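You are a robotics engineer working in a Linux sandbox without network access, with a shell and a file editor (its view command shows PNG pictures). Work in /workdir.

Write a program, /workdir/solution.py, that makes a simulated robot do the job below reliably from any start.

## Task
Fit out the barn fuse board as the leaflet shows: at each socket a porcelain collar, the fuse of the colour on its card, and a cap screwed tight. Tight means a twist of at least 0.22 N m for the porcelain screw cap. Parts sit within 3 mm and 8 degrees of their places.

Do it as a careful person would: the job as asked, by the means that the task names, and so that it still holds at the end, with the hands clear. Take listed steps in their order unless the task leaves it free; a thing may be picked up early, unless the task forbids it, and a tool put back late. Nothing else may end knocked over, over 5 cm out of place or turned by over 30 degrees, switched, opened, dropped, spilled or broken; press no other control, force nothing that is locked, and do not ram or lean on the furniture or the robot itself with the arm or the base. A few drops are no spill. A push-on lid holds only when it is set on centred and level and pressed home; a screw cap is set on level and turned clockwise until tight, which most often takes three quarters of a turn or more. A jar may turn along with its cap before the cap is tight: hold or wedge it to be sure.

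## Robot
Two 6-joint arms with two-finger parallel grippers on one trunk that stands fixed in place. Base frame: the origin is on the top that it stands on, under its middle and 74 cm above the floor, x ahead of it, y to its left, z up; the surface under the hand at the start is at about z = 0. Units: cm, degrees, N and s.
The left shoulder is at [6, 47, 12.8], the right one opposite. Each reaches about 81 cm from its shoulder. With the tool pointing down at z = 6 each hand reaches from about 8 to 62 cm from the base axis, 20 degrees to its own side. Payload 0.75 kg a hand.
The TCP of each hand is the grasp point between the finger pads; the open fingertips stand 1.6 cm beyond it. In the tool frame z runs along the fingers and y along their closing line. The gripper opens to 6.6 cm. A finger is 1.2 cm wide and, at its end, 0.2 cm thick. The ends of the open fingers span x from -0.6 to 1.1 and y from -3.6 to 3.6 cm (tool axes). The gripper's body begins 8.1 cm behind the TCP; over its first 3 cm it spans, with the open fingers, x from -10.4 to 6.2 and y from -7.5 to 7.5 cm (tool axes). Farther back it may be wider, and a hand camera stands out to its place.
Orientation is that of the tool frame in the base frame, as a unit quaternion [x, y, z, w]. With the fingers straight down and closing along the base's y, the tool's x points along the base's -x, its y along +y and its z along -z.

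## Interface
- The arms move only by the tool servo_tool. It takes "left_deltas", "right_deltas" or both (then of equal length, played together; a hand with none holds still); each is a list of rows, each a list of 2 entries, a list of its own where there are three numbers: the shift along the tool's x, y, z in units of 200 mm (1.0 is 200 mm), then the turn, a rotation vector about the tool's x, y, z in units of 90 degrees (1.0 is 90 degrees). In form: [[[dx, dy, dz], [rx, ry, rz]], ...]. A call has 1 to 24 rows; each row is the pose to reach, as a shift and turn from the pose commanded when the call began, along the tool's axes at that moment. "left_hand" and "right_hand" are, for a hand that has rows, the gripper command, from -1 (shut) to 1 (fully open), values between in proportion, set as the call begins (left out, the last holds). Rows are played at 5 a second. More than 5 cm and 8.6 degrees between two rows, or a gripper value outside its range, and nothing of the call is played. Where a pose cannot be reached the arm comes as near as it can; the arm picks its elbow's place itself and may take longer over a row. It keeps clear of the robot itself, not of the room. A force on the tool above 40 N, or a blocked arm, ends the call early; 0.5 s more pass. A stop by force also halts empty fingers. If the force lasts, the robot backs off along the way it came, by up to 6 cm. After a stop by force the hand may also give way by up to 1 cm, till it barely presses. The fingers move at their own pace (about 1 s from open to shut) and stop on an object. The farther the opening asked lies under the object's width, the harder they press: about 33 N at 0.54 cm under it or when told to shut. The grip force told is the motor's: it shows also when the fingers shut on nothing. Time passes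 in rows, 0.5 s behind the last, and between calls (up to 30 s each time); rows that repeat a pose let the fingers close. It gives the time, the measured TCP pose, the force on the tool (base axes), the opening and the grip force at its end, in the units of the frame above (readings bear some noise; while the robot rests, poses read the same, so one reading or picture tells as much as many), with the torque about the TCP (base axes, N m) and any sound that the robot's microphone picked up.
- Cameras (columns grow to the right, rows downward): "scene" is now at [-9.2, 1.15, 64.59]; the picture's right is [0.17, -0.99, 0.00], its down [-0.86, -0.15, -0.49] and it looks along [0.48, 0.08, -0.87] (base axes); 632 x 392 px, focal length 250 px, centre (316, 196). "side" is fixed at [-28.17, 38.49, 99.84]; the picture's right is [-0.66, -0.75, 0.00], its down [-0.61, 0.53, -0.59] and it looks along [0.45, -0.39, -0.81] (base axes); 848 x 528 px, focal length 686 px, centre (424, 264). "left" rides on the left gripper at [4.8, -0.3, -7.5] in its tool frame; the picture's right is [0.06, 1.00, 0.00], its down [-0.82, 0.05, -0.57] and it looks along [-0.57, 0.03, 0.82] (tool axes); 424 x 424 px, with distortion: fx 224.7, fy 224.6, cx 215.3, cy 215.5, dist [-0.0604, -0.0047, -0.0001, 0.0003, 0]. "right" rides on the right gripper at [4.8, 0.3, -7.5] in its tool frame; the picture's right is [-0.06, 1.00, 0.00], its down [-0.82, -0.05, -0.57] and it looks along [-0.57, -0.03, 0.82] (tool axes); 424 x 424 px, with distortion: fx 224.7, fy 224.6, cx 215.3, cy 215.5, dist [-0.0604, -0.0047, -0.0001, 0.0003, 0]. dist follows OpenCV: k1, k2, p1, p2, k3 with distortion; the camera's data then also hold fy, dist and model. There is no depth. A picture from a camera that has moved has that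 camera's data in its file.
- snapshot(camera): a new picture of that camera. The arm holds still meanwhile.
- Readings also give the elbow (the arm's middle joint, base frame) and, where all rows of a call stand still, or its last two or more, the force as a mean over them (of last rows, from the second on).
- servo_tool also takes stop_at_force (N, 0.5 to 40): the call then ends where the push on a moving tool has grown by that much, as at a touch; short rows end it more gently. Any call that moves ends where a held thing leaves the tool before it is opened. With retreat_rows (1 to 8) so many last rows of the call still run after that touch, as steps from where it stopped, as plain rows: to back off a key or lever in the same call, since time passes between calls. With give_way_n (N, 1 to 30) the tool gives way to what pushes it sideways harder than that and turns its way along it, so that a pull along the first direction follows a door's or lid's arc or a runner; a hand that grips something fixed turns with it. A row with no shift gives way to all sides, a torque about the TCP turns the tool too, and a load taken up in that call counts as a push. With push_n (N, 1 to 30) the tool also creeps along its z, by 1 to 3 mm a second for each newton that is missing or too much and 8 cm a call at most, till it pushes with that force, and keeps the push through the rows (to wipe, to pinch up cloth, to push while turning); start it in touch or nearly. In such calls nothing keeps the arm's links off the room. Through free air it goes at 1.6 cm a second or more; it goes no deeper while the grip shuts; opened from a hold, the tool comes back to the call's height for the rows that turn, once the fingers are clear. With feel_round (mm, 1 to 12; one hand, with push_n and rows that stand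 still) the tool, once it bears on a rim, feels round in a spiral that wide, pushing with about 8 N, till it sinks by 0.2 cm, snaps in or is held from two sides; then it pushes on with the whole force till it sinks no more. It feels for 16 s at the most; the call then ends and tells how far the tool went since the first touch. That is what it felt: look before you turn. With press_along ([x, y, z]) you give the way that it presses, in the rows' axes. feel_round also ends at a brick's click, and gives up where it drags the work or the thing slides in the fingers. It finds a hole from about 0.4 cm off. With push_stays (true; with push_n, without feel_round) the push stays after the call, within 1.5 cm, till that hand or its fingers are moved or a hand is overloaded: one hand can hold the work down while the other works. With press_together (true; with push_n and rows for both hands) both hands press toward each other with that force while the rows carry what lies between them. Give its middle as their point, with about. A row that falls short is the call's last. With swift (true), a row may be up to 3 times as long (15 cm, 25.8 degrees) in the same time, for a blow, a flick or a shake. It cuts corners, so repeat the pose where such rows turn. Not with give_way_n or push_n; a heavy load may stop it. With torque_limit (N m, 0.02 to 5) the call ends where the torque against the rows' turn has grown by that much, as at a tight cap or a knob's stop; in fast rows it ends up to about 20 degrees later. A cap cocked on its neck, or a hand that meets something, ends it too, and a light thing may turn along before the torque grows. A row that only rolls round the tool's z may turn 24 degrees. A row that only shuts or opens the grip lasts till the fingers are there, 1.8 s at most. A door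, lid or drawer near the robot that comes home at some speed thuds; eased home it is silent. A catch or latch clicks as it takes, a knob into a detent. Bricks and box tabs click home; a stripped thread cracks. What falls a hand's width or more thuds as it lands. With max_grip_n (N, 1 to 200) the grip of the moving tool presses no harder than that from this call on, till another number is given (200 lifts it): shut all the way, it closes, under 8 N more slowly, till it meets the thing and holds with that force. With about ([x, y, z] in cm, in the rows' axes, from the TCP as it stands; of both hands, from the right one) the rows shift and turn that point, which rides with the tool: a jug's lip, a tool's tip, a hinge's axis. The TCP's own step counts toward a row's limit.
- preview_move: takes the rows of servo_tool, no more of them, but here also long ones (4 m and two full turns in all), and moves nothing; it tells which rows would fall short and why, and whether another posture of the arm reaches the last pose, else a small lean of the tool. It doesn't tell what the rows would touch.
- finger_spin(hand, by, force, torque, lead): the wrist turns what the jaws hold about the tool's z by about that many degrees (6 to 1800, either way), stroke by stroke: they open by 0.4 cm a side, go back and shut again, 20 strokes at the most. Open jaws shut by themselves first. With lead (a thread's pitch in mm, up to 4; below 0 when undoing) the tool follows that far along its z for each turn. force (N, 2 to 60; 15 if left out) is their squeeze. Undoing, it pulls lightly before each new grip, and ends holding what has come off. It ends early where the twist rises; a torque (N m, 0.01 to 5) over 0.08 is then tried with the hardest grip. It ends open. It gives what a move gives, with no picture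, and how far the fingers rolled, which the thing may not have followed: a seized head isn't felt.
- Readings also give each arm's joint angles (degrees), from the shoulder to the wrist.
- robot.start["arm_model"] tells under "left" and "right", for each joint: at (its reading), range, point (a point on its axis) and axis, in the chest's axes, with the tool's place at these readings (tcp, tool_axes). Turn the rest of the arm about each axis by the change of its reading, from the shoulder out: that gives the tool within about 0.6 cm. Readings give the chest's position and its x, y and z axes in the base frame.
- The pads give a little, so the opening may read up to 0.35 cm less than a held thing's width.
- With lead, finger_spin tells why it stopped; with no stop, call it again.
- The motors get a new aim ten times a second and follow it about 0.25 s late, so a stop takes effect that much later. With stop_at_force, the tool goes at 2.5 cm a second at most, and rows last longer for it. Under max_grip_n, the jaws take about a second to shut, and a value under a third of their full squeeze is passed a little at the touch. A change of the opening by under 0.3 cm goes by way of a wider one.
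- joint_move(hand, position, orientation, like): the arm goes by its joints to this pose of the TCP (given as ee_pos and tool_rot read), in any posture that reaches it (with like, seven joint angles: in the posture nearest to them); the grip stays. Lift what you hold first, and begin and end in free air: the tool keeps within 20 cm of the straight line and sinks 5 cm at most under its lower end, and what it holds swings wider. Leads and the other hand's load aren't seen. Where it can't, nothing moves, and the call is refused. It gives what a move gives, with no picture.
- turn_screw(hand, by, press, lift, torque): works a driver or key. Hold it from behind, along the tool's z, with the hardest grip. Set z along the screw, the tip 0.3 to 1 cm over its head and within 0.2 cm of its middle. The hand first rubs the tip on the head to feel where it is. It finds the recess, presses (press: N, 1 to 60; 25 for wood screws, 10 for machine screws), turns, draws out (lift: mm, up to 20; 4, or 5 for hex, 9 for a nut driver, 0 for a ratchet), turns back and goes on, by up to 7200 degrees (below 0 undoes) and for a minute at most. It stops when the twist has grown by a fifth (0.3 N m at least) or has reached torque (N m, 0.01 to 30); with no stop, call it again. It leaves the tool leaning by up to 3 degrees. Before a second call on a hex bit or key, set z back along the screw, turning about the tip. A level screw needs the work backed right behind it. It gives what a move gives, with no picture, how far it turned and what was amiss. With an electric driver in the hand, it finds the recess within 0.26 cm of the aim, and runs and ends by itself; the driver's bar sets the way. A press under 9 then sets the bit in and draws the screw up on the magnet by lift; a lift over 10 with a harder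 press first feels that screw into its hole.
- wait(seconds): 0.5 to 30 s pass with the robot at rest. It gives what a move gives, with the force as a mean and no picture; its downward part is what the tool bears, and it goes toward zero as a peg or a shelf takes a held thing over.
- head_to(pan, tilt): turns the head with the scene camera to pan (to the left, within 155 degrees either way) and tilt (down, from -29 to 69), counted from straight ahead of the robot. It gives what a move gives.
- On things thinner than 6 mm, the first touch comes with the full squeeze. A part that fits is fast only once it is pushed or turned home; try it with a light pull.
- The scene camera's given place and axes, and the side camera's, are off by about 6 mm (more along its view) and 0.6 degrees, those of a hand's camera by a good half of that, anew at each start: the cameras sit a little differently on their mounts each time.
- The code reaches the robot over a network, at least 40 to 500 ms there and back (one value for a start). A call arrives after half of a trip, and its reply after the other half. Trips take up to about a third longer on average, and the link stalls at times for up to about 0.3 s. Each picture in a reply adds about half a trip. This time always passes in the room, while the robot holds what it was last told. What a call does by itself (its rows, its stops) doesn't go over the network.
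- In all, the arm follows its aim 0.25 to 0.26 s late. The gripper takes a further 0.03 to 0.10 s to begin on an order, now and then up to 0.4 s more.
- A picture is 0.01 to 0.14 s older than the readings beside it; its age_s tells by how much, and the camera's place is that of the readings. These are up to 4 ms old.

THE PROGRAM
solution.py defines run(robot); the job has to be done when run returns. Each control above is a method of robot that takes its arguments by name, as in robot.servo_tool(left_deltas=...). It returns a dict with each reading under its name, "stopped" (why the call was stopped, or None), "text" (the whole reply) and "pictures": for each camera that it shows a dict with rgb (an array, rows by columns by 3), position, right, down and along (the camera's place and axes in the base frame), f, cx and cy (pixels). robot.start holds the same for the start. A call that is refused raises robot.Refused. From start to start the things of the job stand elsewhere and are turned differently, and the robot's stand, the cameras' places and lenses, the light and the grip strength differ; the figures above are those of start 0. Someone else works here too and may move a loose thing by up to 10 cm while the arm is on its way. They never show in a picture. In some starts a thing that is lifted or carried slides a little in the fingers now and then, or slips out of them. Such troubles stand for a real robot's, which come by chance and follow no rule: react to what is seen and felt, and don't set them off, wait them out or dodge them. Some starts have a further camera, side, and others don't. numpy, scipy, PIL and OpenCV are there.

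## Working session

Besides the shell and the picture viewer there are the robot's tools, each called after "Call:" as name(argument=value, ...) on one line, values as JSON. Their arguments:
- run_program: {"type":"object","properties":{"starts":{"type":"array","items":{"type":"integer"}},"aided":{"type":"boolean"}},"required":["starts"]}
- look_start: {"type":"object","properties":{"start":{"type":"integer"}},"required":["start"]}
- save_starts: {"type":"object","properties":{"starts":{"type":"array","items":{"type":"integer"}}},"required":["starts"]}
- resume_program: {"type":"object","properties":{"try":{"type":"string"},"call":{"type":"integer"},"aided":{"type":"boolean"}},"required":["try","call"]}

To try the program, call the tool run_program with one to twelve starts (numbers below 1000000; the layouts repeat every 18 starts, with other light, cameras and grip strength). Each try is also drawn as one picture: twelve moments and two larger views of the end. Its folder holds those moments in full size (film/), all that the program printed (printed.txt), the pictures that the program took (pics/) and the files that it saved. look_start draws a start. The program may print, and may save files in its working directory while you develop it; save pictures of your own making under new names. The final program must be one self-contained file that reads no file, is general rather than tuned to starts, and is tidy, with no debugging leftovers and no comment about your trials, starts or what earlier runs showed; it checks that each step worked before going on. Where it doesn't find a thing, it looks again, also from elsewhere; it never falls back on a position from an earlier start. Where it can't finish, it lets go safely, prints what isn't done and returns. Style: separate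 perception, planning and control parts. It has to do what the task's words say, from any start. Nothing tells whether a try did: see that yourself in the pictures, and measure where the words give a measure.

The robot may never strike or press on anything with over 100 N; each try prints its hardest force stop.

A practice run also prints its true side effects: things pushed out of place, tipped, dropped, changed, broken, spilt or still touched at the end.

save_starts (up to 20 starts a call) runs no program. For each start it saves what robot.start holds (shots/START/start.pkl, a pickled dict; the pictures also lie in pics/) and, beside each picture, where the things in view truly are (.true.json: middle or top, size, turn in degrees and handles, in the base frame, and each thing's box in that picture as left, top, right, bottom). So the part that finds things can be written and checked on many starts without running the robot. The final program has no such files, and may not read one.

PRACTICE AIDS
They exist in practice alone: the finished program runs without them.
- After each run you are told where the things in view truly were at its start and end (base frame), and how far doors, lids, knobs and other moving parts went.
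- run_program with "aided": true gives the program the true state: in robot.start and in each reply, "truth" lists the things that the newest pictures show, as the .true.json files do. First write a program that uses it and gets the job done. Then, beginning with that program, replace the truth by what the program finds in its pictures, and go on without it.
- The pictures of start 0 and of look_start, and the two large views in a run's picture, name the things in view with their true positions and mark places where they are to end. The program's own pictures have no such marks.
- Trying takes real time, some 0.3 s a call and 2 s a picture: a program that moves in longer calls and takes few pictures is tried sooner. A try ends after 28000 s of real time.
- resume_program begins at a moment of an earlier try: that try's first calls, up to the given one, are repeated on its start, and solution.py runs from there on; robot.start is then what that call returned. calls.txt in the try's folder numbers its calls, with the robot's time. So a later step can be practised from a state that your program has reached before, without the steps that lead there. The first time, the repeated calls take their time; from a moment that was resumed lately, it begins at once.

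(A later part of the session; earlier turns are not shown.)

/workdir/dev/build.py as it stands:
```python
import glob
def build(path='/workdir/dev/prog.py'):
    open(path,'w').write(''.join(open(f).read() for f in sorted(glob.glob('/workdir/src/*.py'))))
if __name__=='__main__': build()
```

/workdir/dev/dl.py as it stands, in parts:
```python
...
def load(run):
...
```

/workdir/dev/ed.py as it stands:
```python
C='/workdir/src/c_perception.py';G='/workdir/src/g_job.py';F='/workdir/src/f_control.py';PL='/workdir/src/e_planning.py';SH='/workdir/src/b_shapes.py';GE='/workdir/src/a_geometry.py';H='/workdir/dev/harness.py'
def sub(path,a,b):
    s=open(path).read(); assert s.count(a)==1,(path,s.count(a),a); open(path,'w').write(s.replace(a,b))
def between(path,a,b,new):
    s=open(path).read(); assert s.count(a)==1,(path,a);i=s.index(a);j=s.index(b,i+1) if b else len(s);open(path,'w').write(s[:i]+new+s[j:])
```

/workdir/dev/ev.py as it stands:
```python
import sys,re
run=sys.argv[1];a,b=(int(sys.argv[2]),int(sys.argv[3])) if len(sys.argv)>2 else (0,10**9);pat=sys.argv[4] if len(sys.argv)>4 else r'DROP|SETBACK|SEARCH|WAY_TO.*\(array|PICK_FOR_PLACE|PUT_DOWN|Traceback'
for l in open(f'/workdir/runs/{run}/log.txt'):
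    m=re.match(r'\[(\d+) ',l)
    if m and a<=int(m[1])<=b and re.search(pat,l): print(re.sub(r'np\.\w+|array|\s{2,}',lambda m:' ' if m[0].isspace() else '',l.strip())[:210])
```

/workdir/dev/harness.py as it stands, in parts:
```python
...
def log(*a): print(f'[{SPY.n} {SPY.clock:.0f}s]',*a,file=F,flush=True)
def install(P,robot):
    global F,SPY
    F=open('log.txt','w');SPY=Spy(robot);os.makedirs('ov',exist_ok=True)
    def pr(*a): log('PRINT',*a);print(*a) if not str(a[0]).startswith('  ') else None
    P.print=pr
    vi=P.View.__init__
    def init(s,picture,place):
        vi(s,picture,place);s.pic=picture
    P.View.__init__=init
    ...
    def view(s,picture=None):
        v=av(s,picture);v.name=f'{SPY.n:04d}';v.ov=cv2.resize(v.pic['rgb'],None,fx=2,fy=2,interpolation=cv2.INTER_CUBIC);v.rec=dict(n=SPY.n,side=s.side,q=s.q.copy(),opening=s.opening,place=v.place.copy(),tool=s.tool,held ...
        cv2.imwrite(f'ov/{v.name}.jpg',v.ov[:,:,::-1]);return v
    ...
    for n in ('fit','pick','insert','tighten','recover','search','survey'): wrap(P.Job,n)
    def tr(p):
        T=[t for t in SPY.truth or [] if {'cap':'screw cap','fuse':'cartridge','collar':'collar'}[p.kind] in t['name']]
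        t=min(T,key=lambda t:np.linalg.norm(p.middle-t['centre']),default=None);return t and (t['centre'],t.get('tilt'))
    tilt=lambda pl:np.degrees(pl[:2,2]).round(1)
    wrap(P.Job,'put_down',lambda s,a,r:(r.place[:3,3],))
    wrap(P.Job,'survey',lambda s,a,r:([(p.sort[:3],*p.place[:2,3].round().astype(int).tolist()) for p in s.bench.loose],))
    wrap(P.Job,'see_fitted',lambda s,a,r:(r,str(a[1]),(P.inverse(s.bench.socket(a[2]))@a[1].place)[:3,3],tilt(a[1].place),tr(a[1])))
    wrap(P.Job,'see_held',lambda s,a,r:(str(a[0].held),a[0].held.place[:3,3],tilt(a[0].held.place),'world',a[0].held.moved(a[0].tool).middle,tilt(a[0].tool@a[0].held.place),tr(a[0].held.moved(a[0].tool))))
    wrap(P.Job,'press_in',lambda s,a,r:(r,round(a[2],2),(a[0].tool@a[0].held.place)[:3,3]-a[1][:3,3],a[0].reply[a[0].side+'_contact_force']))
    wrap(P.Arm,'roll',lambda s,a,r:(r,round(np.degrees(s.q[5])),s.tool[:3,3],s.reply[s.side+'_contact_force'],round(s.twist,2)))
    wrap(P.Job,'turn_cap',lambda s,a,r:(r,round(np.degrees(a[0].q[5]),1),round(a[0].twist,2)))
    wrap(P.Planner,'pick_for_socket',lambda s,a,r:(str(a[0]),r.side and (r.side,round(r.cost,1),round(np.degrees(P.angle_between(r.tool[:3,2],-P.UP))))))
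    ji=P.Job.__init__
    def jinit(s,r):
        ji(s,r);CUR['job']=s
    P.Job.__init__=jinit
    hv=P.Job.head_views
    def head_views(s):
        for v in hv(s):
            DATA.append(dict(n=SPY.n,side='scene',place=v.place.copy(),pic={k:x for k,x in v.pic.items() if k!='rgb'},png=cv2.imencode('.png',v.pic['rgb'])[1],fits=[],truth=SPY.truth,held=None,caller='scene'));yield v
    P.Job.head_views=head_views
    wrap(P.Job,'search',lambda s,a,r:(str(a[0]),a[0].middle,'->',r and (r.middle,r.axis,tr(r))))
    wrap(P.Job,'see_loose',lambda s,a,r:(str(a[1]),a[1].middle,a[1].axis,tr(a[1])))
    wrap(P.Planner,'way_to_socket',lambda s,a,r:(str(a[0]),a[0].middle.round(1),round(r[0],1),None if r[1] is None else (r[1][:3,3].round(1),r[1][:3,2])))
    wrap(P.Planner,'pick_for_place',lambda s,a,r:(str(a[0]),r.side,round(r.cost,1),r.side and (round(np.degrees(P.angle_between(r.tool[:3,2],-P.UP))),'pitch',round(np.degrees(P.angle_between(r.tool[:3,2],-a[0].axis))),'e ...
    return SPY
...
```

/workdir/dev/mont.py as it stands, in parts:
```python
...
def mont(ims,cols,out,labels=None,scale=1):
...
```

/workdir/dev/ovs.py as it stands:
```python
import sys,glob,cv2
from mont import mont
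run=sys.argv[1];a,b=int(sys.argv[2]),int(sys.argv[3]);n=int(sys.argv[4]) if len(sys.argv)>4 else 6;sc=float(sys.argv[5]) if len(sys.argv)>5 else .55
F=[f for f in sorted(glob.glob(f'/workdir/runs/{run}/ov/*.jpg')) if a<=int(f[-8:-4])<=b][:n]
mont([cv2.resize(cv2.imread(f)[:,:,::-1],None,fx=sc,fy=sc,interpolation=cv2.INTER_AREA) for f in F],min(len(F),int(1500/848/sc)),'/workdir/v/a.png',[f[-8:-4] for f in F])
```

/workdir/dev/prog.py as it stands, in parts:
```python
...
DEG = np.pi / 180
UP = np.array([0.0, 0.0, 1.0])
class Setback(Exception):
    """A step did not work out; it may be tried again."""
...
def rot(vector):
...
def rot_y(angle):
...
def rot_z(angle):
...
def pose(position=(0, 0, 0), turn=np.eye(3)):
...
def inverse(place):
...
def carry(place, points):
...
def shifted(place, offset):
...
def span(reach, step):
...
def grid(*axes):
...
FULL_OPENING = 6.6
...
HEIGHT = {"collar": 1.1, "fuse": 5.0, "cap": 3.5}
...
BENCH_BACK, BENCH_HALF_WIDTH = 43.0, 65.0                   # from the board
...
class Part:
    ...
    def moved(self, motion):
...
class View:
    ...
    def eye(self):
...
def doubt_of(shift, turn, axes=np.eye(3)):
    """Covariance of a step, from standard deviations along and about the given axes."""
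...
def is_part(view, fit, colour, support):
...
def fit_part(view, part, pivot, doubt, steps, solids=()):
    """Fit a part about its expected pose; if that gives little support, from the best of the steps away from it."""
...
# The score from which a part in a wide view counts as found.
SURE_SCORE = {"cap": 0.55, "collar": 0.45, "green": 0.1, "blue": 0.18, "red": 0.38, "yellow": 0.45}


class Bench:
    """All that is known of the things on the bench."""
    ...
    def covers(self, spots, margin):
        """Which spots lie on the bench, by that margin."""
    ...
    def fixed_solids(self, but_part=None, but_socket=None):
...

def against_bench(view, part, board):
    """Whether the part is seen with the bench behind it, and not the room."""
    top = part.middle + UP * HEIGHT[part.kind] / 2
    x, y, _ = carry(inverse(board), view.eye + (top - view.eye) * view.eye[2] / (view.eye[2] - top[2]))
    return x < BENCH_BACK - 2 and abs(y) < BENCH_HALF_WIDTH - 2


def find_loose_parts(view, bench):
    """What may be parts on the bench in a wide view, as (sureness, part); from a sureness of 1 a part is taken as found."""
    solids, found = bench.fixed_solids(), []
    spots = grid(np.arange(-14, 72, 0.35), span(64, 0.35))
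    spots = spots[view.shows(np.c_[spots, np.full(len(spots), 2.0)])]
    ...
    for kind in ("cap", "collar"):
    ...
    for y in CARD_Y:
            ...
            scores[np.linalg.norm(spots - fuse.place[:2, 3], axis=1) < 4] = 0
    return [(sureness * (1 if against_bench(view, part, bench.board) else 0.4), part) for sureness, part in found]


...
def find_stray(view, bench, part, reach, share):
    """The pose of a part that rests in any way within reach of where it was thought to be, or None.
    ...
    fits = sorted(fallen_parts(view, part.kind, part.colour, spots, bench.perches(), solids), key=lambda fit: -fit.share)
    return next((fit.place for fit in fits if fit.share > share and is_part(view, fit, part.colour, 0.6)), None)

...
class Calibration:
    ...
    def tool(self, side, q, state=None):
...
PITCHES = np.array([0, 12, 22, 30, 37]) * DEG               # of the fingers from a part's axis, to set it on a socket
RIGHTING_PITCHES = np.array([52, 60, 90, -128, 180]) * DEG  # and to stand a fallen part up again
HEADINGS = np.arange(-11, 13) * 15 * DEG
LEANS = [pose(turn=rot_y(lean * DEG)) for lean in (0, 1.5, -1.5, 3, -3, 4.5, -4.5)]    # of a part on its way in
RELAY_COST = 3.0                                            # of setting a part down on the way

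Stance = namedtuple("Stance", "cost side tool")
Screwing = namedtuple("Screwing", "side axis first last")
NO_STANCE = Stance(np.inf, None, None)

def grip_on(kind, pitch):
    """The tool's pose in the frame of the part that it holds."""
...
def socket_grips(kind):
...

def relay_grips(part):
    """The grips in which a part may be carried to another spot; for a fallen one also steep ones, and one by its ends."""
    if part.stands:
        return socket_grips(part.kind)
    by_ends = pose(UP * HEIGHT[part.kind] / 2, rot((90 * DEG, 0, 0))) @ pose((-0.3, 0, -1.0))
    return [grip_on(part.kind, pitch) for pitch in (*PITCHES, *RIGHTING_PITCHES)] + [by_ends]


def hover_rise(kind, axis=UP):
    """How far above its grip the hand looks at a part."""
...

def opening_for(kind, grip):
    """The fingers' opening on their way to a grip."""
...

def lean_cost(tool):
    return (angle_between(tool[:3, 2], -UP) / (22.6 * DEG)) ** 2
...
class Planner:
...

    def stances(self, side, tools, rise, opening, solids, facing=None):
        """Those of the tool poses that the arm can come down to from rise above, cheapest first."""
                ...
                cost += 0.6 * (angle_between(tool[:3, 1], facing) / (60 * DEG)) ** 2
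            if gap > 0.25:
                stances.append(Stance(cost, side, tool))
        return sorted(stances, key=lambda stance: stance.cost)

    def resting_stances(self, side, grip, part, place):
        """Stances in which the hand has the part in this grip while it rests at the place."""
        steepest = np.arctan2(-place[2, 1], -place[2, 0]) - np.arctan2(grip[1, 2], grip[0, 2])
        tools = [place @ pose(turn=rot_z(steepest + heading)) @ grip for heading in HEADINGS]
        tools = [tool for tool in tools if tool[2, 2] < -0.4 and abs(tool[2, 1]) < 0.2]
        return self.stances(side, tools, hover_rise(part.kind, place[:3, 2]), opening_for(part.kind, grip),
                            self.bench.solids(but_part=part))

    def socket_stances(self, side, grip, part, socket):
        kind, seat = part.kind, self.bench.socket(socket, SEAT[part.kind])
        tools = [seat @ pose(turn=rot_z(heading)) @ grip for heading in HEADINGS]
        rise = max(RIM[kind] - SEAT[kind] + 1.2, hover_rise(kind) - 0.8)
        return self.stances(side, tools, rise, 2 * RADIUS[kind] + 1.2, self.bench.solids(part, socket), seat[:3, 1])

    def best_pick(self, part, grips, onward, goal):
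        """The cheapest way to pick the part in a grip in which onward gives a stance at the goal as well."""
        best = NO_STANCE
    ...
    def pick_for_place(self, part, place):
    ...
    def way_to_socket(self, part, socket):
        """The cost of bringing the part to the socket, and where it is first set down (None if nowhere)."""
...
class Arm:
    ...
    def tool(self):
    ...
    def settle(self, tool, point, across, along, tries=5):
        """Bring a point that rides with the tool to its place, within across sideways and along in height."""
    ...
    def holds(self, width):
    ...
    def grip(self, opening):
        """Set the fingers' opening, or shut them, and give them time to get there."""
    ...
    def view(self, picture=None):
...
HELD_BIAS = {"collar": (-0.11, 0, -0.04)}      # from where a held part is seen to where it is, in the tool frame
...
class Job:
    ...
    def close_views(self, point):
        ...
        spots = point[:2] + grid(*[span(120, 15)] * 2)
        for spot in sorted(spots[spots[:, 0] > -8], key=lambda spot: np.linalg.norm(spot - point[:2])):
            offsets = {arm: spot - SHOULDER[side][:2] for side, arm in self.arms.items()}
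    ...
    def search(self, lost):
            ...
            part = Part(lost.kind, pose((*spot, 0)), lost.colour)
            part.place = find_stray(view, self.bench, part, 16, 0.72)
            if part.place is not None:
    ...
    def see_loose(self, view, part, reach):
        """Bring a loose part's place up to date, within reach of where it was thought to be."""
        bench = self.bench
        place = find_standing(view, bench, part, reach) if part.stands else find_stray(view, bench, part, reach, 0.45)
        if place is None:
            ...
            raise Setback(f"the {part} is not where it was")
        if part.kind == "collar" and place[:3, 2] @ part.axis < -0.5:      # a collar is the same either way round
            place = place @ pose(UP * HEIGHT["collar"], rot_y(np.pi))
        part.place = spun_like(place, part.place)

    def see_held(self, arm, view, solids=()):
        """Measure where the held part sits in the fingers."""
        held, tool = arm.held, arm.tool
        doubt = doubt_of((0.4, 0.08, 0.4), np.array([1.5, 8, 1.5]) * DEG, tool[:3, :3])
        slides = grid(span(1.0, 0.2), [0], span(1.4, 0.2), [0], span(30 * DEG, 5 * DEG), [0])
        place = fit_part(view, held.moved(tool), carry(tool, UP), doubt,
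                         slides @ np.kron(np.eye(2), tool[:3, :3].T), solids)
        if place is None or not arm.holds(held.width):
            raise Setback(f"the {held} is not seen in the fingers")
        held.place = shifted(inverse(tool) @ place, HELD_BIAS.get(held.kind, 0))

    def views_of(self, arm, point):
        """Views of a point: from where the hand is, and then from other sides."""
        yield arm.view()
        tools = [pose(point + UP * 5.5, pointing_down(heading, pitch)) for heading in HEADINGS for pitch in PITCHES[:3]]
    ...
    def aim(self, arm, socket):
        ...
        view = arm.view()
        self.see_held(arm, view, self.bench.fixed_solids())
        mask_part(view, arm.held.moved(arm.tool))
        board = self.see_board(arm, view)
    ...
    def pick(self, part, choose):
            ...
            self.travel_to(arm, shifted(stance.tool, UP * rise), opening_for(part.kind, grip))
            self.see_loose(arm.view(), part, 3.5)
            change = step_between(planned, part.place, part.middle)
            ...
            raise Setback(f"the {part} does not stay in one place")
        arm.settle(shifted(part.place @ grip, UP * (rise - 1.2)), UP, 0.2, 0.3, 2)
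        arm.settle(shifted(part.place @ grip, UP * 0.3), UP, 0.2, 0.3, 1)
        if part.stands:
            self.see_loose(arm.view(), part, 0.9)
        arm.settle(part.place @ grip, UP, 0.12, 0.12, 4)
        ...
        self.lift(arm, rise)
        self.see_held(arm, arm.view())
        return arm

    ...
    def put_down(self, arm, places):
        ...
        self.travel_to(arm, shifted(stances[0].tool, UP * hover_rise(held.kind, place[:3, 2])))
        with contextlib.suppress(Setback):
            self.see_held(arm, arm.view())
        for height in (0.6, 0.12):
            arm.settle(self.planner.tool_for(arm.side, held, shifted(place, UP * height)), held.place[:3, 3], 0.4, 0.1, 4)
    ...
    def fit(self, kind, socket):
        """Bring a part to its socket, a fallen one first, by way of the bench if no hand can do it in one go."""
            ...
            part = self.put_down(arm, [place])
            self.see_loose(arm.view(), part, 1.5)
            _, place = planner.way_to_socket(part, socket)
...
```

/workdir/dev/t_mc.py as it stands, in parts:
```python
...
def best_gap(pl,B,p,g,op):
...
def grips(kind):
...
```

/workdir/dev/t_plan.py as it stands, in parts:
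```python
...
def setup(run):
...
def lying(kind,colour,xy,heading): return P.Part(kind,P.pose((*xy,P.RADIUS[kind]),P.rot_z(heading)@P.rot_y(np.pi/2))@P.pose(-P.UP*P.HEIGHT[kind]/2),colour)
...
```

```bash
cd /workdir/dev; python ovs.py 018_start20 488 502 6 0.55
```

```text
(no output)
```

View /workdir/v/a.png

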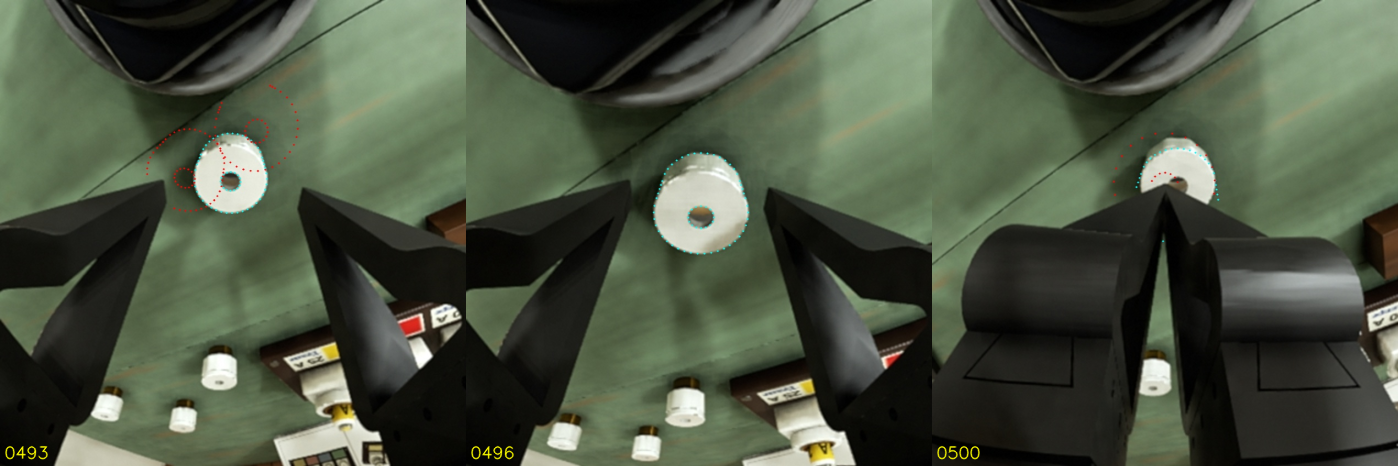

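```bash
cd /workdir/dev; python - <<'E'
from ed import *
sub(PL,'''RIGHTING_PITCHES = np.array([52, 60, 90, -128, 180]) * DEG  # and to stand a fallen part up again
''','''FALLEN_PITCHES = np.array([52, 60, 90, 105, -75, -128, 180]) * DEG      # and to take a fallen part and stand it up
''')
sub(PL,'''RELAY_COST = 3.0                                            # of setting a part down on the way
''','''RELAY_COST = 3.0                                            # of setting a part down on the way
HEMMED_COST = 25.0                                          # of a grip for which the fingers barely have room
''')
sub(PL,'''Stance = namedtuple("Stance", "cost side tool")''','''Stance = namedtuple("Stance", "cost side tool opening")''')
sub(PL,'''NO_STANCE = Stance(np.inf, None, None)''','''NO_STANCE = Stance(np.inf, None, None, None)''')
between(PL,'def relay_grips(','def hover_rise(','''def relay_grips(part):
    """The grips in which a part may be carried to another spot; for a fallen one also steep ones, and by its ends."""
    if part.stands or part.kind == "collar":
        return socket_grips(part.kind)
    by_ends = [pose(UP * HEIGHT[part.kind] / 2, rot((side * 90 * DEG, 0, 0))) @ pose((-0.3, 0, -1.0)) for side in (1, -1)]
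    return [grip_on(part.kind, pitch) for pitch in (*PITCHES, *FALLEN_PITCHES)] + by_ends


''')
between(PL,'def opening_for(','def lean_cost(','''def opening_for(kind, grip, play=2.1):
    """The fingers' opening on their way to a grip."""
    return min(FULL_OPENING, Part(kind, inverse(grip)).width + play)


''')
sub(PL,"def stances(self, side, tools, rise, opening, solids, facing=None):","def stances(self, side, tools, rise, opening, solids, facing=None, least_gap=0.25):")
sub(PL,'''            if gap > 0.25:
                stances.append(Stance(cost, side, tool))''','''            if gap > least_gap:
                stances.append(Stance(cost, side, tool, opening))''')
between(PL,'    def resting_stances(','    def socket_stances(','''    def resting_stances(self, side, grip, part, place):
        """Stances in which the hand has the part in this grip while it rests at the place.

        To take a part that is hemmed in, the fingers open less and may brush what is beside it.
        """
        steepest = np.arctan2(-place[2, 1], -place[2, 0]) - np.arctan2(grip[1, 2], grip[0, 2])
        tools = [place @ pose(turn=rot_z(steepest + heading)) @ grip for heading in HEADINGS]
        tools = [tool for tool in tools if tool[2, 2] < -0.4 and abs(tool[2, 1]) < 0.3]
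        rise, solids = hover_rise(part.kind, place[:3, 2]), self.bench.solids(but_part=part)
        stances = self.stances(side, tools, rise, opening_for(part.kind, grip), solids)
        if stances or place is not part.place:
            return stances
        stances = self.stances(side, tools, rise, opening_for(part.kind, grip, 0.7), solids, least_gap=-0.4)
        return [stance._replace(cost=stance.cost + HEMMED_COST) for stance in stances]

''')
sub(G,'''        arm.settle(shifted(part.place @ grip, UP * (rise - 1.2)), UP, 0.2, 0.3, 2)
''','''        arm.settle(shifted(part.place @ grip, UP * (rise - 1.2)), UP, 0.2, 0.3, 2)
        if stance.opening < arm.opening - 0.3:
            arm.grip(stance.opening)
''')
sub(G,"self.see_loose(arm.view(), part, 1.5)","self.see_loose(arm.view(), part, 3.5)")
sub(G,"for spot in sorted(spots[spots[:, 0] > -8], key","for spot in sorted(spots[self.bench.covers(spots, 8)], key")
sub(G,"find_stray(view, self.bench, part, 16, 0.72)","find_stray(view, self.bench, part, 16, STRAY_SHARE[part.kind])")
sub(C,'''SURE_SCORE = {"cap": 0.55, "collar": 0.45, "green": 0.1, "blue": 0.18, "red": 0.38, "yellow": 0.45}
''','''SURE_SCORE = {"cap": 0.55, "collar": 0.45, "green": 0.1, "blue": 0.18, "red": 0.38, "yellow": 0.45}
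# The share of its outline from which a fallen part in a close view counts as found.
STRAY_SHARE = {"collar": 0.57, "fuse": 0.64, "cap": 0.68}
''')
sub(G,'''        if part.kind == "collar" and place[:3, 2] @ part.axis < -0.5:      # a collar is the same either way round
            place = place @ pose(UP * HEIGHT["collar"], rot_y(np.pi))
''','')
sub(C,'''    x, y, _ = carry(inverse(board), view.eye + (top - view.eye) * view.eye[2] / (view.eye[2] - top[2]))
    return x < BENCH_BACK - 2 and abs(y) < BENCH_HALF_WIDTH - 2
''','''    behind = view.eye + (top - view.eye) * view.eye[2] / (view.eye[2] - top[2])
    return bench.covers(behind[None, :2], 2)[0]
''')
sub(C,"def against_bench(view, part, board):","def against_bench(view, part, bench):")
sub(C,"against_bench(view, part, bench.board)","against_bench(view, part, bench)")
E
python build.py; python ev.py 018_start20 700 1100 | cut -c1-180 | head -40; python - <<'E'
import pickle,glob,json,numpy as np
for s in range(18):
    f=glob.glob(f'/workdir/shots/{s}/*scene*.true.json')+glob.glob(f'/workdir/shots/{s}/pics/*scene*.true.json')
    if f:
        T=json.load(open(f[0]));T=T if isinstance(T,list) else T.get('things',T)
        L=[t['centre'] for t in T if any(k in t['name'] for k in ('collar','cartridge','screw cap'))]
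        print(s,np.min(L,0)[:2],np.max(L,0)[:2],[(t['name'],t['centre'][:2],t.get('yaw')) for t in T if not any(k in t['name'] for k in ('collar','cartridge','screw cap'))])
E
```

```text
[727 1600s] DROP cap 10 23 [ 31.2 -30.4 12.2]
[727 1600s] SETBACK ('dropped on purpose',) ['g', 'insert', 'travel_to', 'trav']
[732 1607s] SEARCH cap [ 35.47 -22.33 14.06] -> (([ 27.27, -18.9 , 1.9 ]), ([ 0.39, -0.92, 0. ]), ([27.5, -18.5, 1.8], 90))
[735 1616s] WAY_TO_SOCKET cap [ 27.3 -18.9 1.9] 12.8 (([12. , 4.5, 0. ]), ([0., 0., 1.]))
[735 1616s] PICK_FOR_PLACE cap right 9.7 (38, 'pitch', 52, 'ends', )
[752 1664s] PUT_DOWN [12.01 4.52 0.05]
0 [  6.2 -34. ] [47.6 48.4] [('fuse block', [11.5, 18.0], -90.0)]
1 [ 14.9 -39.1] [59.7 38.1] [('fuse block', [26.5, 13.0], -90.0), ('fuse board leaflet', [68.3, 6.0], -88.0)]
2 [  8.4 -34.8] [47.2 43.2] [('fuse block', [21.5, 18.0], -90.0)]
3 [ 10.7 -32.6] [48.3 49.9] [('fuse block', [21.5, 18.0], -90.0), ('fuse board leaflet', [65.0, 3.2], -97.0)]
4 [ -1.7 -27.3] [41.  43.2] [('fuse board leaflet', [48.4, 1.0], -97.0), ('fuse block', [11.5, 13.0], -90.0)]
5 [  6.5 -41.7] [46.6 36. ] [('fuse block', [16.5, 13.0], -90.0), ('fuse board leaflet', [51.1, -2.8], -98.0)]
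6 [ 21.8 -34.4] [54.7 32.5] [('fuse block', [26.5, 8.0], -90.0), ('fuse board leaflet', [69.5, -11.8], -96.0)]
7 [ 14.9 -34.3] [56.1 38.1] [('fuse block', [26.5, 18.0], -90.0)]
8 [  1.2 -27.1] [45.5 38.7] [('fuse block', [16.5, 13.0], -90.0), ('fuse board leaflet', [58.4, -12.4], -101.0)]
9 [  4.4 -35.3] [39.2 41. ] [('fuse board leaflet', [48.8, -10.4], -74.0), ('fuse block', [11.5, 13.0], -90.0)]
10 [  0.8 -26.2] [41.8 45.1] [('fuse block', [16.5, 18.0], -90.0)]
11 [ 19.7 -34.5] [51.3 41.4] [('fuse block', [26.5, 13.0], -90.0), ('fuse board leaflet', [63.8, -4.0], -89.0)]
12 [  2.5 -35.3] [38.6 38.6] [('fuse board leaflet', [53.3, 4.2], -85.0), ('fuse block', [11.5, 13.0], -90.0)]
13 [ -0.8 -33.3] [46.1 39.5] [('fuse block', [16.5, 18.0], -90.0)]
14 [ 11.9 -35.4] [52.2 32.8] [('fuse board leaflet', [57.8, -11.0], -93.0), ('fuse block', [21.5, 8.0], -90.0)]
15 [  4.6 -43.9] [40.5 32.8] [('fuse board leaflet', [55.9, -18.0], -88.0), ('fuse block', [11.5, 8.0], -90.0)]
16 [ 16.3 -35.8] [51.2 31.5] [('fuse block', [26.5, 13.0], -90.0)]
17 [ 20.9 -39.1] [57.5 40.6] [('fuse block', [26.5, 13.0], -90.0), ('fuse board leaflet', [71.6, 9.1], -91.0)]
```

```bash
cd /workdir/dev; grep -n "SETBACK" ../runs/018_*/log.txt | grep -v "on purpose\|no hand can" | sed 's/.*018_//' | cut -c1-170
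```

```text
start18/log.txt:653:[190 487s] SETBACK ('the left arm was stopped: stopped in row 6 (left hand): the force on the tool passed its limit at 62 N (the readings are from aft
start18/log.txt:2302:[770 1956s] SETBACK ('the right arm was stopped: stopped in row 18 (right hand): the force on the tool passed its limit at 40 N (the readings are fro
start18/log.txt:2373:[785 2013s] SETBACK ('the cap is not where it was',) ['g', 'pick', 'g', 'see_loose']
start18/log.txt:2424:[795 2060s] SETBACK ('the cap is not where it was',) ['g', 'pick', 'g', 'see_loose']
start18/log.txt:2485:[813 2119s] SETBACK ('the cap is not seen in the fingers',) ['g', 'pick', 'g', 'see_held']
start18/log.txt:2557:[840 2197s] SETBACK ('the cap is not seen in the fingers',) ['g', 'put_down', 'g', 'see_held']
start20/log.txt:1372:[500 1087s] SETBACK ('the cap is not seen in the fingers',) ['g', 'pick', 'g', 'see_held']
start21/log.txt:774:[196 508s] SETBACK ('the collar is not where it was',) ['g', 'pick', 'g', 'see_loose']
start21/log.txt:917:[285 656s] SETBACK ('the collar does not go onto its socket',) ['g', 'fit', 'g', 'insert']
start21/log.txt:1278:[436 959s] SETBACK ('the yellow fuse is not where it was',) ['g', 'fit', 'g', 'see_loose']
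start21/log.txt:2198:[850 1929s] SETBACK ('the cap is not seen in the fingers',) ['g', 'put_down', 'g', 'see_held']
```

```bash
cd /workdir/dev; python ev.py 018_start18 690 850 'DROP|SETBACK|SEARCH|WAY_TO.*\(array|PICK_FOR_PLACE|PUT_DOWN|SEE_LOOSE|SEE_HELD|fit fit_part|grip' | cut -c1-180; cat > t_pic2.py <<'E'
import sys,cv2
from mont import mont
run=sys.argv[1];ns=sys.argv[2:]
mont([cv2.resize(cv2.imread(f'/workdir/runs/{run}/ov/{int(n):04d}.jpg')[:,:,::-1],None,fx=.58,fy=.58,interpolation=cv2.INTER_AREA) for n in ns],3,'/workdir/v/a.png',ns)
E
python t_pic2.py 018_start18 785 795 813 840
```

```text
[770 1956s] SETBACK ('the right arm was stopped: stopped in row 18 (right hand): the force on the tool passed its limit at 40 N (the readings are from after the stop); the commande
[771 1958s] grip 6.6 -> 6.61 0.0
[778 1975s] SEARCH cap [25.04 1.47 10.38] -> (([-0.7 , -8.9 , 1.57]), ([ 0., -0., -1.]), ([-0.8, -9.0, 1.7], 180))
[782 1988s] WAY_TO_SOCKET cap [-0.7 -8.9 1.6] 28.3 (([ 4.4, -15.7, 1.8]), ([0.92, 0.38, 0. ]))
[782 1988s] PICK_FOR_PLACE cap right 11.4 (52, 'pitch', 128, 'ends', )
[785 2013s] SETBACK ('the cap is not where it was',) ['g', 'pick', 'g', 'see_loose']
[786 2016s] grip 6.6 -> 6.61 0.1
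[789 2023s] SEARCH cap [-0.7 -8.9 1.57] -> (([-0.55, -8.93, 1.69]), ([ 0., -0., -1.]), ([-0.8, -9.0, 1.7], 180))
[792 2034s] WAY_TO_SOCKET cap [-0.5 -8.9 1.7] 29.0 (([ 4.4, -15.7, 1.8]), ([0.92, 0.38, 0. ]))
[792 2034s] PICK_FOR_PLACE cap right 12.1 (52, 'pitch', 128, 'ends', )
[795 2060s] SETBACK ('the cap is not where it was',) ['g', 'pick', 'g', 'see_loose']
[796 2063s] grip 6.6 -> 6.6 0.1
[800 2072s] SEARCH cap [-0.55 -8.93 1.69] -> (([-0.8 , -8.84, 1.52]), ([ 0., 0., -1.]), ([-0.8, -9.0, 1.7], 180))
[804 2084s] WAY_TO_SOCKET cap [-0.8 -8.8 1.5] 29.6 (([ 4.4, -15.7, 1.8]), ([0.92, 0.38, 0. ]))
[804 2084s] PICK_FOR_PLACE cap right 12.7 (52, 'pitch', 128, 'ends', )
[807 2107s] SEE_LOOSE cap [-0.54 -9.11 1.52] [-0. -0. -1.] ([-0.8, -9.0, 1.7], 180)
[811 2117s] grip 0 -> 3.44 32.9
[813 2119s] fit fit_part sup 0.47 n 28 [ 0.03 -0.03 -0.14] [-2.2 5.6 -0. ]
[813 2119s] fit fit_part sup 0.36 n 25 [ 0.25 0.16 -0.21] [-3.5 4.6 -0. ]
[813 2119s] SETBACK ('the cap is not seen in the fingers',) ['g', 'pick', 'g', 'see_held']
[814 2122s] grip 0 -> 3.44 33.0
[818 2133s] fit fit_part sup 0.64 n 36 [-0.08 -0.05 0.12] [-0.5 1.3 1. ]
[818 2133s] fit fit_part sup 0.46 n 29 [-0.16 -0.31 0.73] [-1.5 3.4 0.1]
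[818 2133s] SEE_HELD cap [-1.44 0.05 -0.74] [44.3 -0.9] world [ 6.07 -14.85 6.53] [52.6 22.7] ([5.9, -14.9, 6.6], 90)
[822 2141s] grip 4.7 -> 4.72 0.0
[823 2142s] PUT_DOWN [ 4.42 -15.74 2.03]
[825 2147s] SEARCH cap [ 6.03 -15.06 2.03] -> (([ 6.11, -14.7 , 1.81]), ([0.93, 0.37, 0. ]), ([5.9, -14.8, 1.8], 90))
[829 2159s] WAY_TO_SOCKET cap [ 6.1 -14.7 1.8] 14.1 (([ 6. , -16.5, 0. ]), ([0., 0., 1.]))
[829 2159s] PICK_FOR_PLACE cap right 11.0 (30, 'pitch', 60, 'ends', )
[831 2178s] SEE_LOOSE cap [ 5.97 -14.85 1.8 ] [0.93 0.38 0. ] ([5.9, -14.8, 1.8], 90)
[835 2187s] grip 0 -> 3.4 33.3
[837 2190s] fit fit_part sup 0.78 n 32 [-0.07 -0.02 -0.05] [ 0.6 -1.5 -0.3]
[837 2190s] SEE_HELD cap [2.34 0.03 2.16] [-48.8 -0.6] world [ 5.89 -14.96 6.27] [53. 21.6] ([5.8, -14.9, 6.3], 89)
[840 2197s] fit fit_part sup 0.25 n 14 [-0.41 0.23 0.11] [ 0.7 0.7 -0.5]
[840 2197s] fit fit_part sup 0.42 n 14 [-0.18 0.08 -0.39] [ 2.7 10.5 -0.5]
[840 2197s] SETBACK ('the cap is not seen in the fingers',) ['g', 'put_down', 'g', 'see_held']
[844 2204s] grip 4.7 -> 4.72 0.1
[845 2206s] PUT_DOWN [ 5.98 -16.45 0.06]
[846 2206s] SEE_LOOSE cap [ 5.99 -16.18 1.62] [-0. 0. 1.] ([5.9, -16.1, 1.7], 0)
[849 2214s] SEE_LOOSE cap [ 6.12 -16.2 1.73] [ 0. -0. 1.] ([5.9, -16.1, 1.7], 0)
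```

View /workdir/v/a.png

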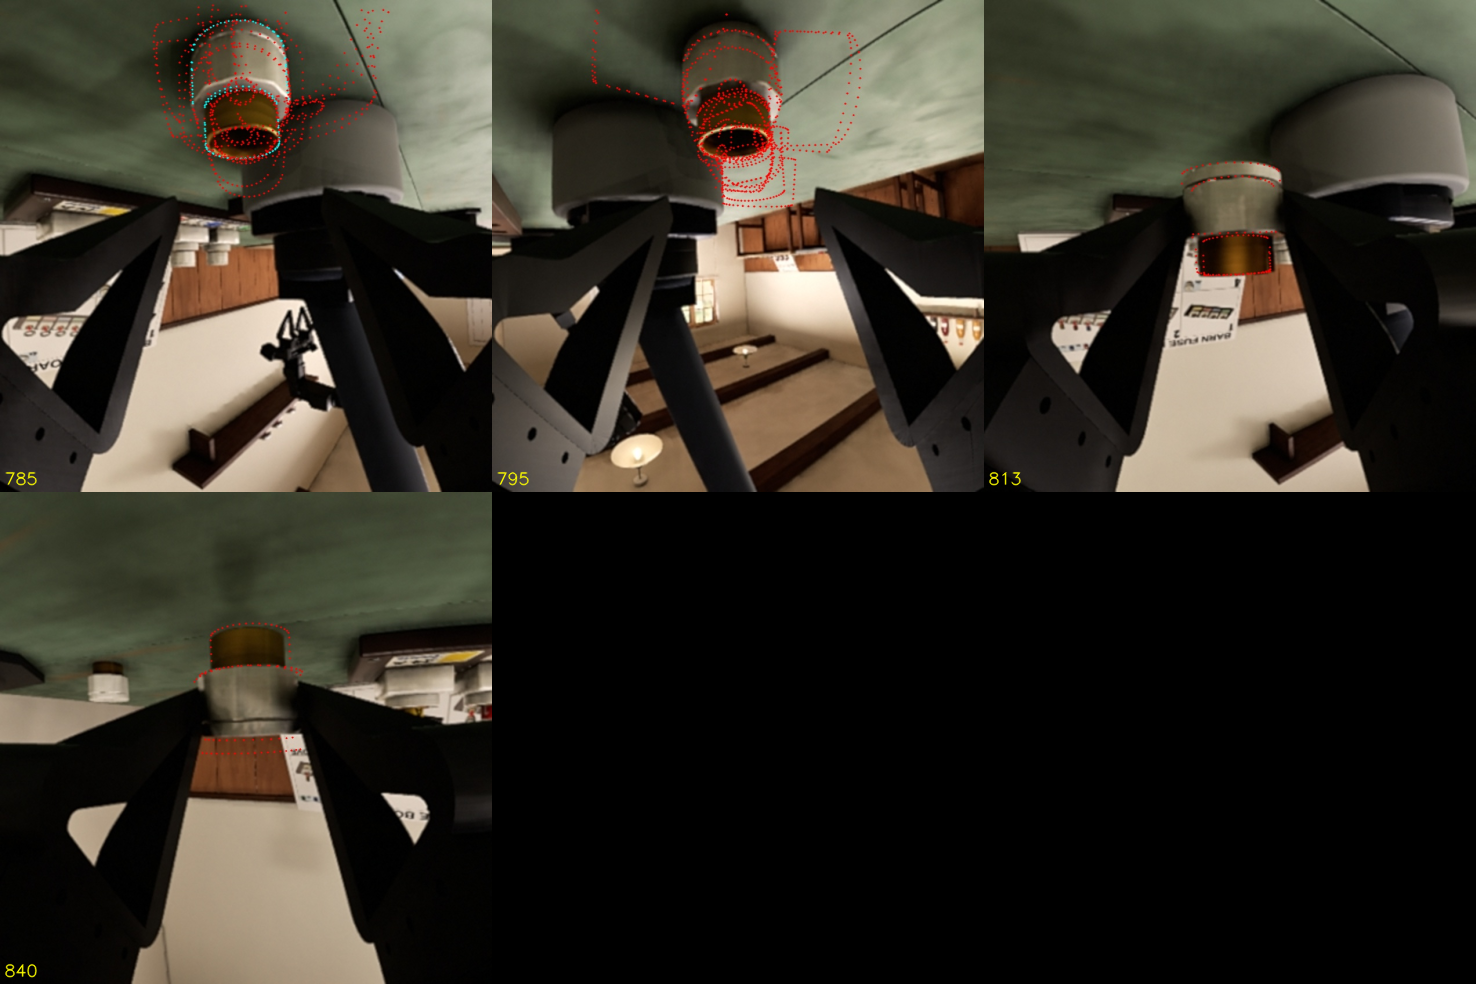

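```bash
cd /workdir/dev; python - <<'E'
from ed import *
sub(C,"if fit.share > share and is_part(view, fit, part.colour, 0.6)), None)","if fit.share > share and is_part(view, fit, part.colour, share)), None)")
sub(G,"find_stray(view, bench, part, reach, 0.45)","find_stray(view, bench, part, reach, 0.4)")
between(G,'    def see_held(','    def views_of(','''    def see_held(self, arm, view, solids=()):
        """Measure where the held part sits in the fingers; tells whether it was seen."""
        held, tool = arm.held, arm.tool
        if not arm.holds(held.width):
            raise Setback(f"the {held} has slipped from the fingers")
        doubt = doubt_of((0.4, 0.08, 0.4), np.array([1.5, 8, 1.5]) * DEG, tool[:3, :3])
        slides = grid(span(1.0, 0.2), [0], span(1.4, 0.2), [0], span(30 * DEG, 5 * DEG), [0])
        place = fit_part(view, held.moved(tool), carry(tool, UP), doubt,
                         slides @ np.kron(np.eye(2), tool[:3, :3].T), solids)
        if place is not None:
            held.place = shifted(inverse(tool) @ place, HELD_BIAS.get(held.kind, 0))
        return place is not None

''')
sub(G,'''        self.see_held(arm, view, self.bench.fixed_solids())
''','''        if not self.see_held(arm, view, self.bench.fixed_solids()):
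            raise Setback(f"the {arm.held} is not seen in the fingers")
''')
sub(G,'''        with contextlib.suppress(Setback):
            self.see_held(arm, arm.view())
''','''        self.see_held(arm, arm.view())
''')
sub(H,"(str(a[0].held),a[0].held.place[:3,3],tilt","(r,str(a[0].held),a[0].held.place[:3,3],tilt")
sub(H,"caller=sys._getframe(1).f_code.co_name);DATA.append(v.rec)","caller=sys._getframe(1).f_code.co_name,bench=state());DATA.append(v.rec)")
sub(H,"def install(P,robot):","def state():\n    b=CUR['job'].bench;d=lambda p:(p.kind,p.colour,p.place.copy())\n    return b and dict(board=b.board,colours=b.colours,leaflet=b.leaflet,block=b.block,loose=[d(p) for p in b.loose],fitted=[[d(p) for p in f.values()] for f in b.fitted])\ndef install(P,robot):")
sub(H,"(str(a[0]),r.side,round(r.cost,1),r.side and","(str(a[0]),r.side,round(r.cost,1),r.opening,r.side and")
E
python build.py; python t_plan.py 2>&1 | head -3; python - <<'E'
from t_plan import *
import time
for run,xy in (('018_start19',(56.7,2.5)),('018_start21',(23.8,4.7))):
    D,B,pl=setup(run);p=lying('fuse','green',xy,np.pi);B.loose=[p];t=time.time();w=pl.way_to_socket(p,0);print(w[0],w[1] is not None and w[1][:3,3],time.time()-t)
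    if w[1] is not None: s=pl.pick_for_place(p,w[1]);print(s.cost,s.side,s.opening,s.tool[:3,:3].round(2).tolist())
E
cp e6.py ../solution.py
```

```text
018_start19 board [40.64  0.37  0.  ] 0.11917706599028753 block [27.01 13.34  0.  ] 0.11917706599028753 leaflet [59.42  6.21  0.  ]
room [0.75 3.01 5.41]
3 left [-4.37]
inf False 6.687167406082153
47.33436817247494 [ 20.46 -15.81   1.1 ] 7.492013216018677
31.94711064478032 right 5.7 [[-0.0, -1.0, -0.0], [-1.0, 0.0, 0.0], [-0.0, 0.0, -1.0]]
```

```bash
cd /workdir/dev; python - <<'E'
from t_mc import *
D,B,pl=setup('018_start19');p=lying('fuse','green',(56.7,2.5),np.pi);B.loose=[p]
G=grips('fuse');G['p45']=P.grip_on('fuse',45*P.DEG);G['p-45']=P.grip_on('fuse',-45*P.DEG)
for n,g in G.items():
    x=[round(float(best_gap(pl,B,p,g,min(6.6,P.Part('fuse',P.inverse(g)).width+e))),2) for e in (2.1,.7)]
    if x[1]>-9: print(n,x)
print(np.degrees(np.arctan2(B.leaflet[1,0],B.leaflet[0,0])))
E
```

```text
p52 [-2.01, -2.01]
p60 [-0.88, -0.88]
p-52 [0.93, 0.93]
p-60 [1.59, 1.59]
ends90 [-2.11, -2.04]
ends-90 [-2.07, -2.07]
p45 [-2.75, -2.75]
p-45 [-0.1, -0.1]
1.1191770659902875
```

```bash
cd /workdir/dev; sed -i 's/^FALLEN_PITCHES = .*/FALLEN_PITCHES = np.array([52, 60, 90, 105, -60, -85, -128, 180]) * DEG     # and to take or right a fallen part/' ../src/e_planning.py; python build.py; python - <<'E'
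from t_plan import *
D,B,pl=setup('018_start19');p=lying('fuse','green',(56.7,2.5),np.pi);B.loose=[p];w=pl.way_to_socket(p,0);print(w[0])
E
```

```text
22.168909259907686
```

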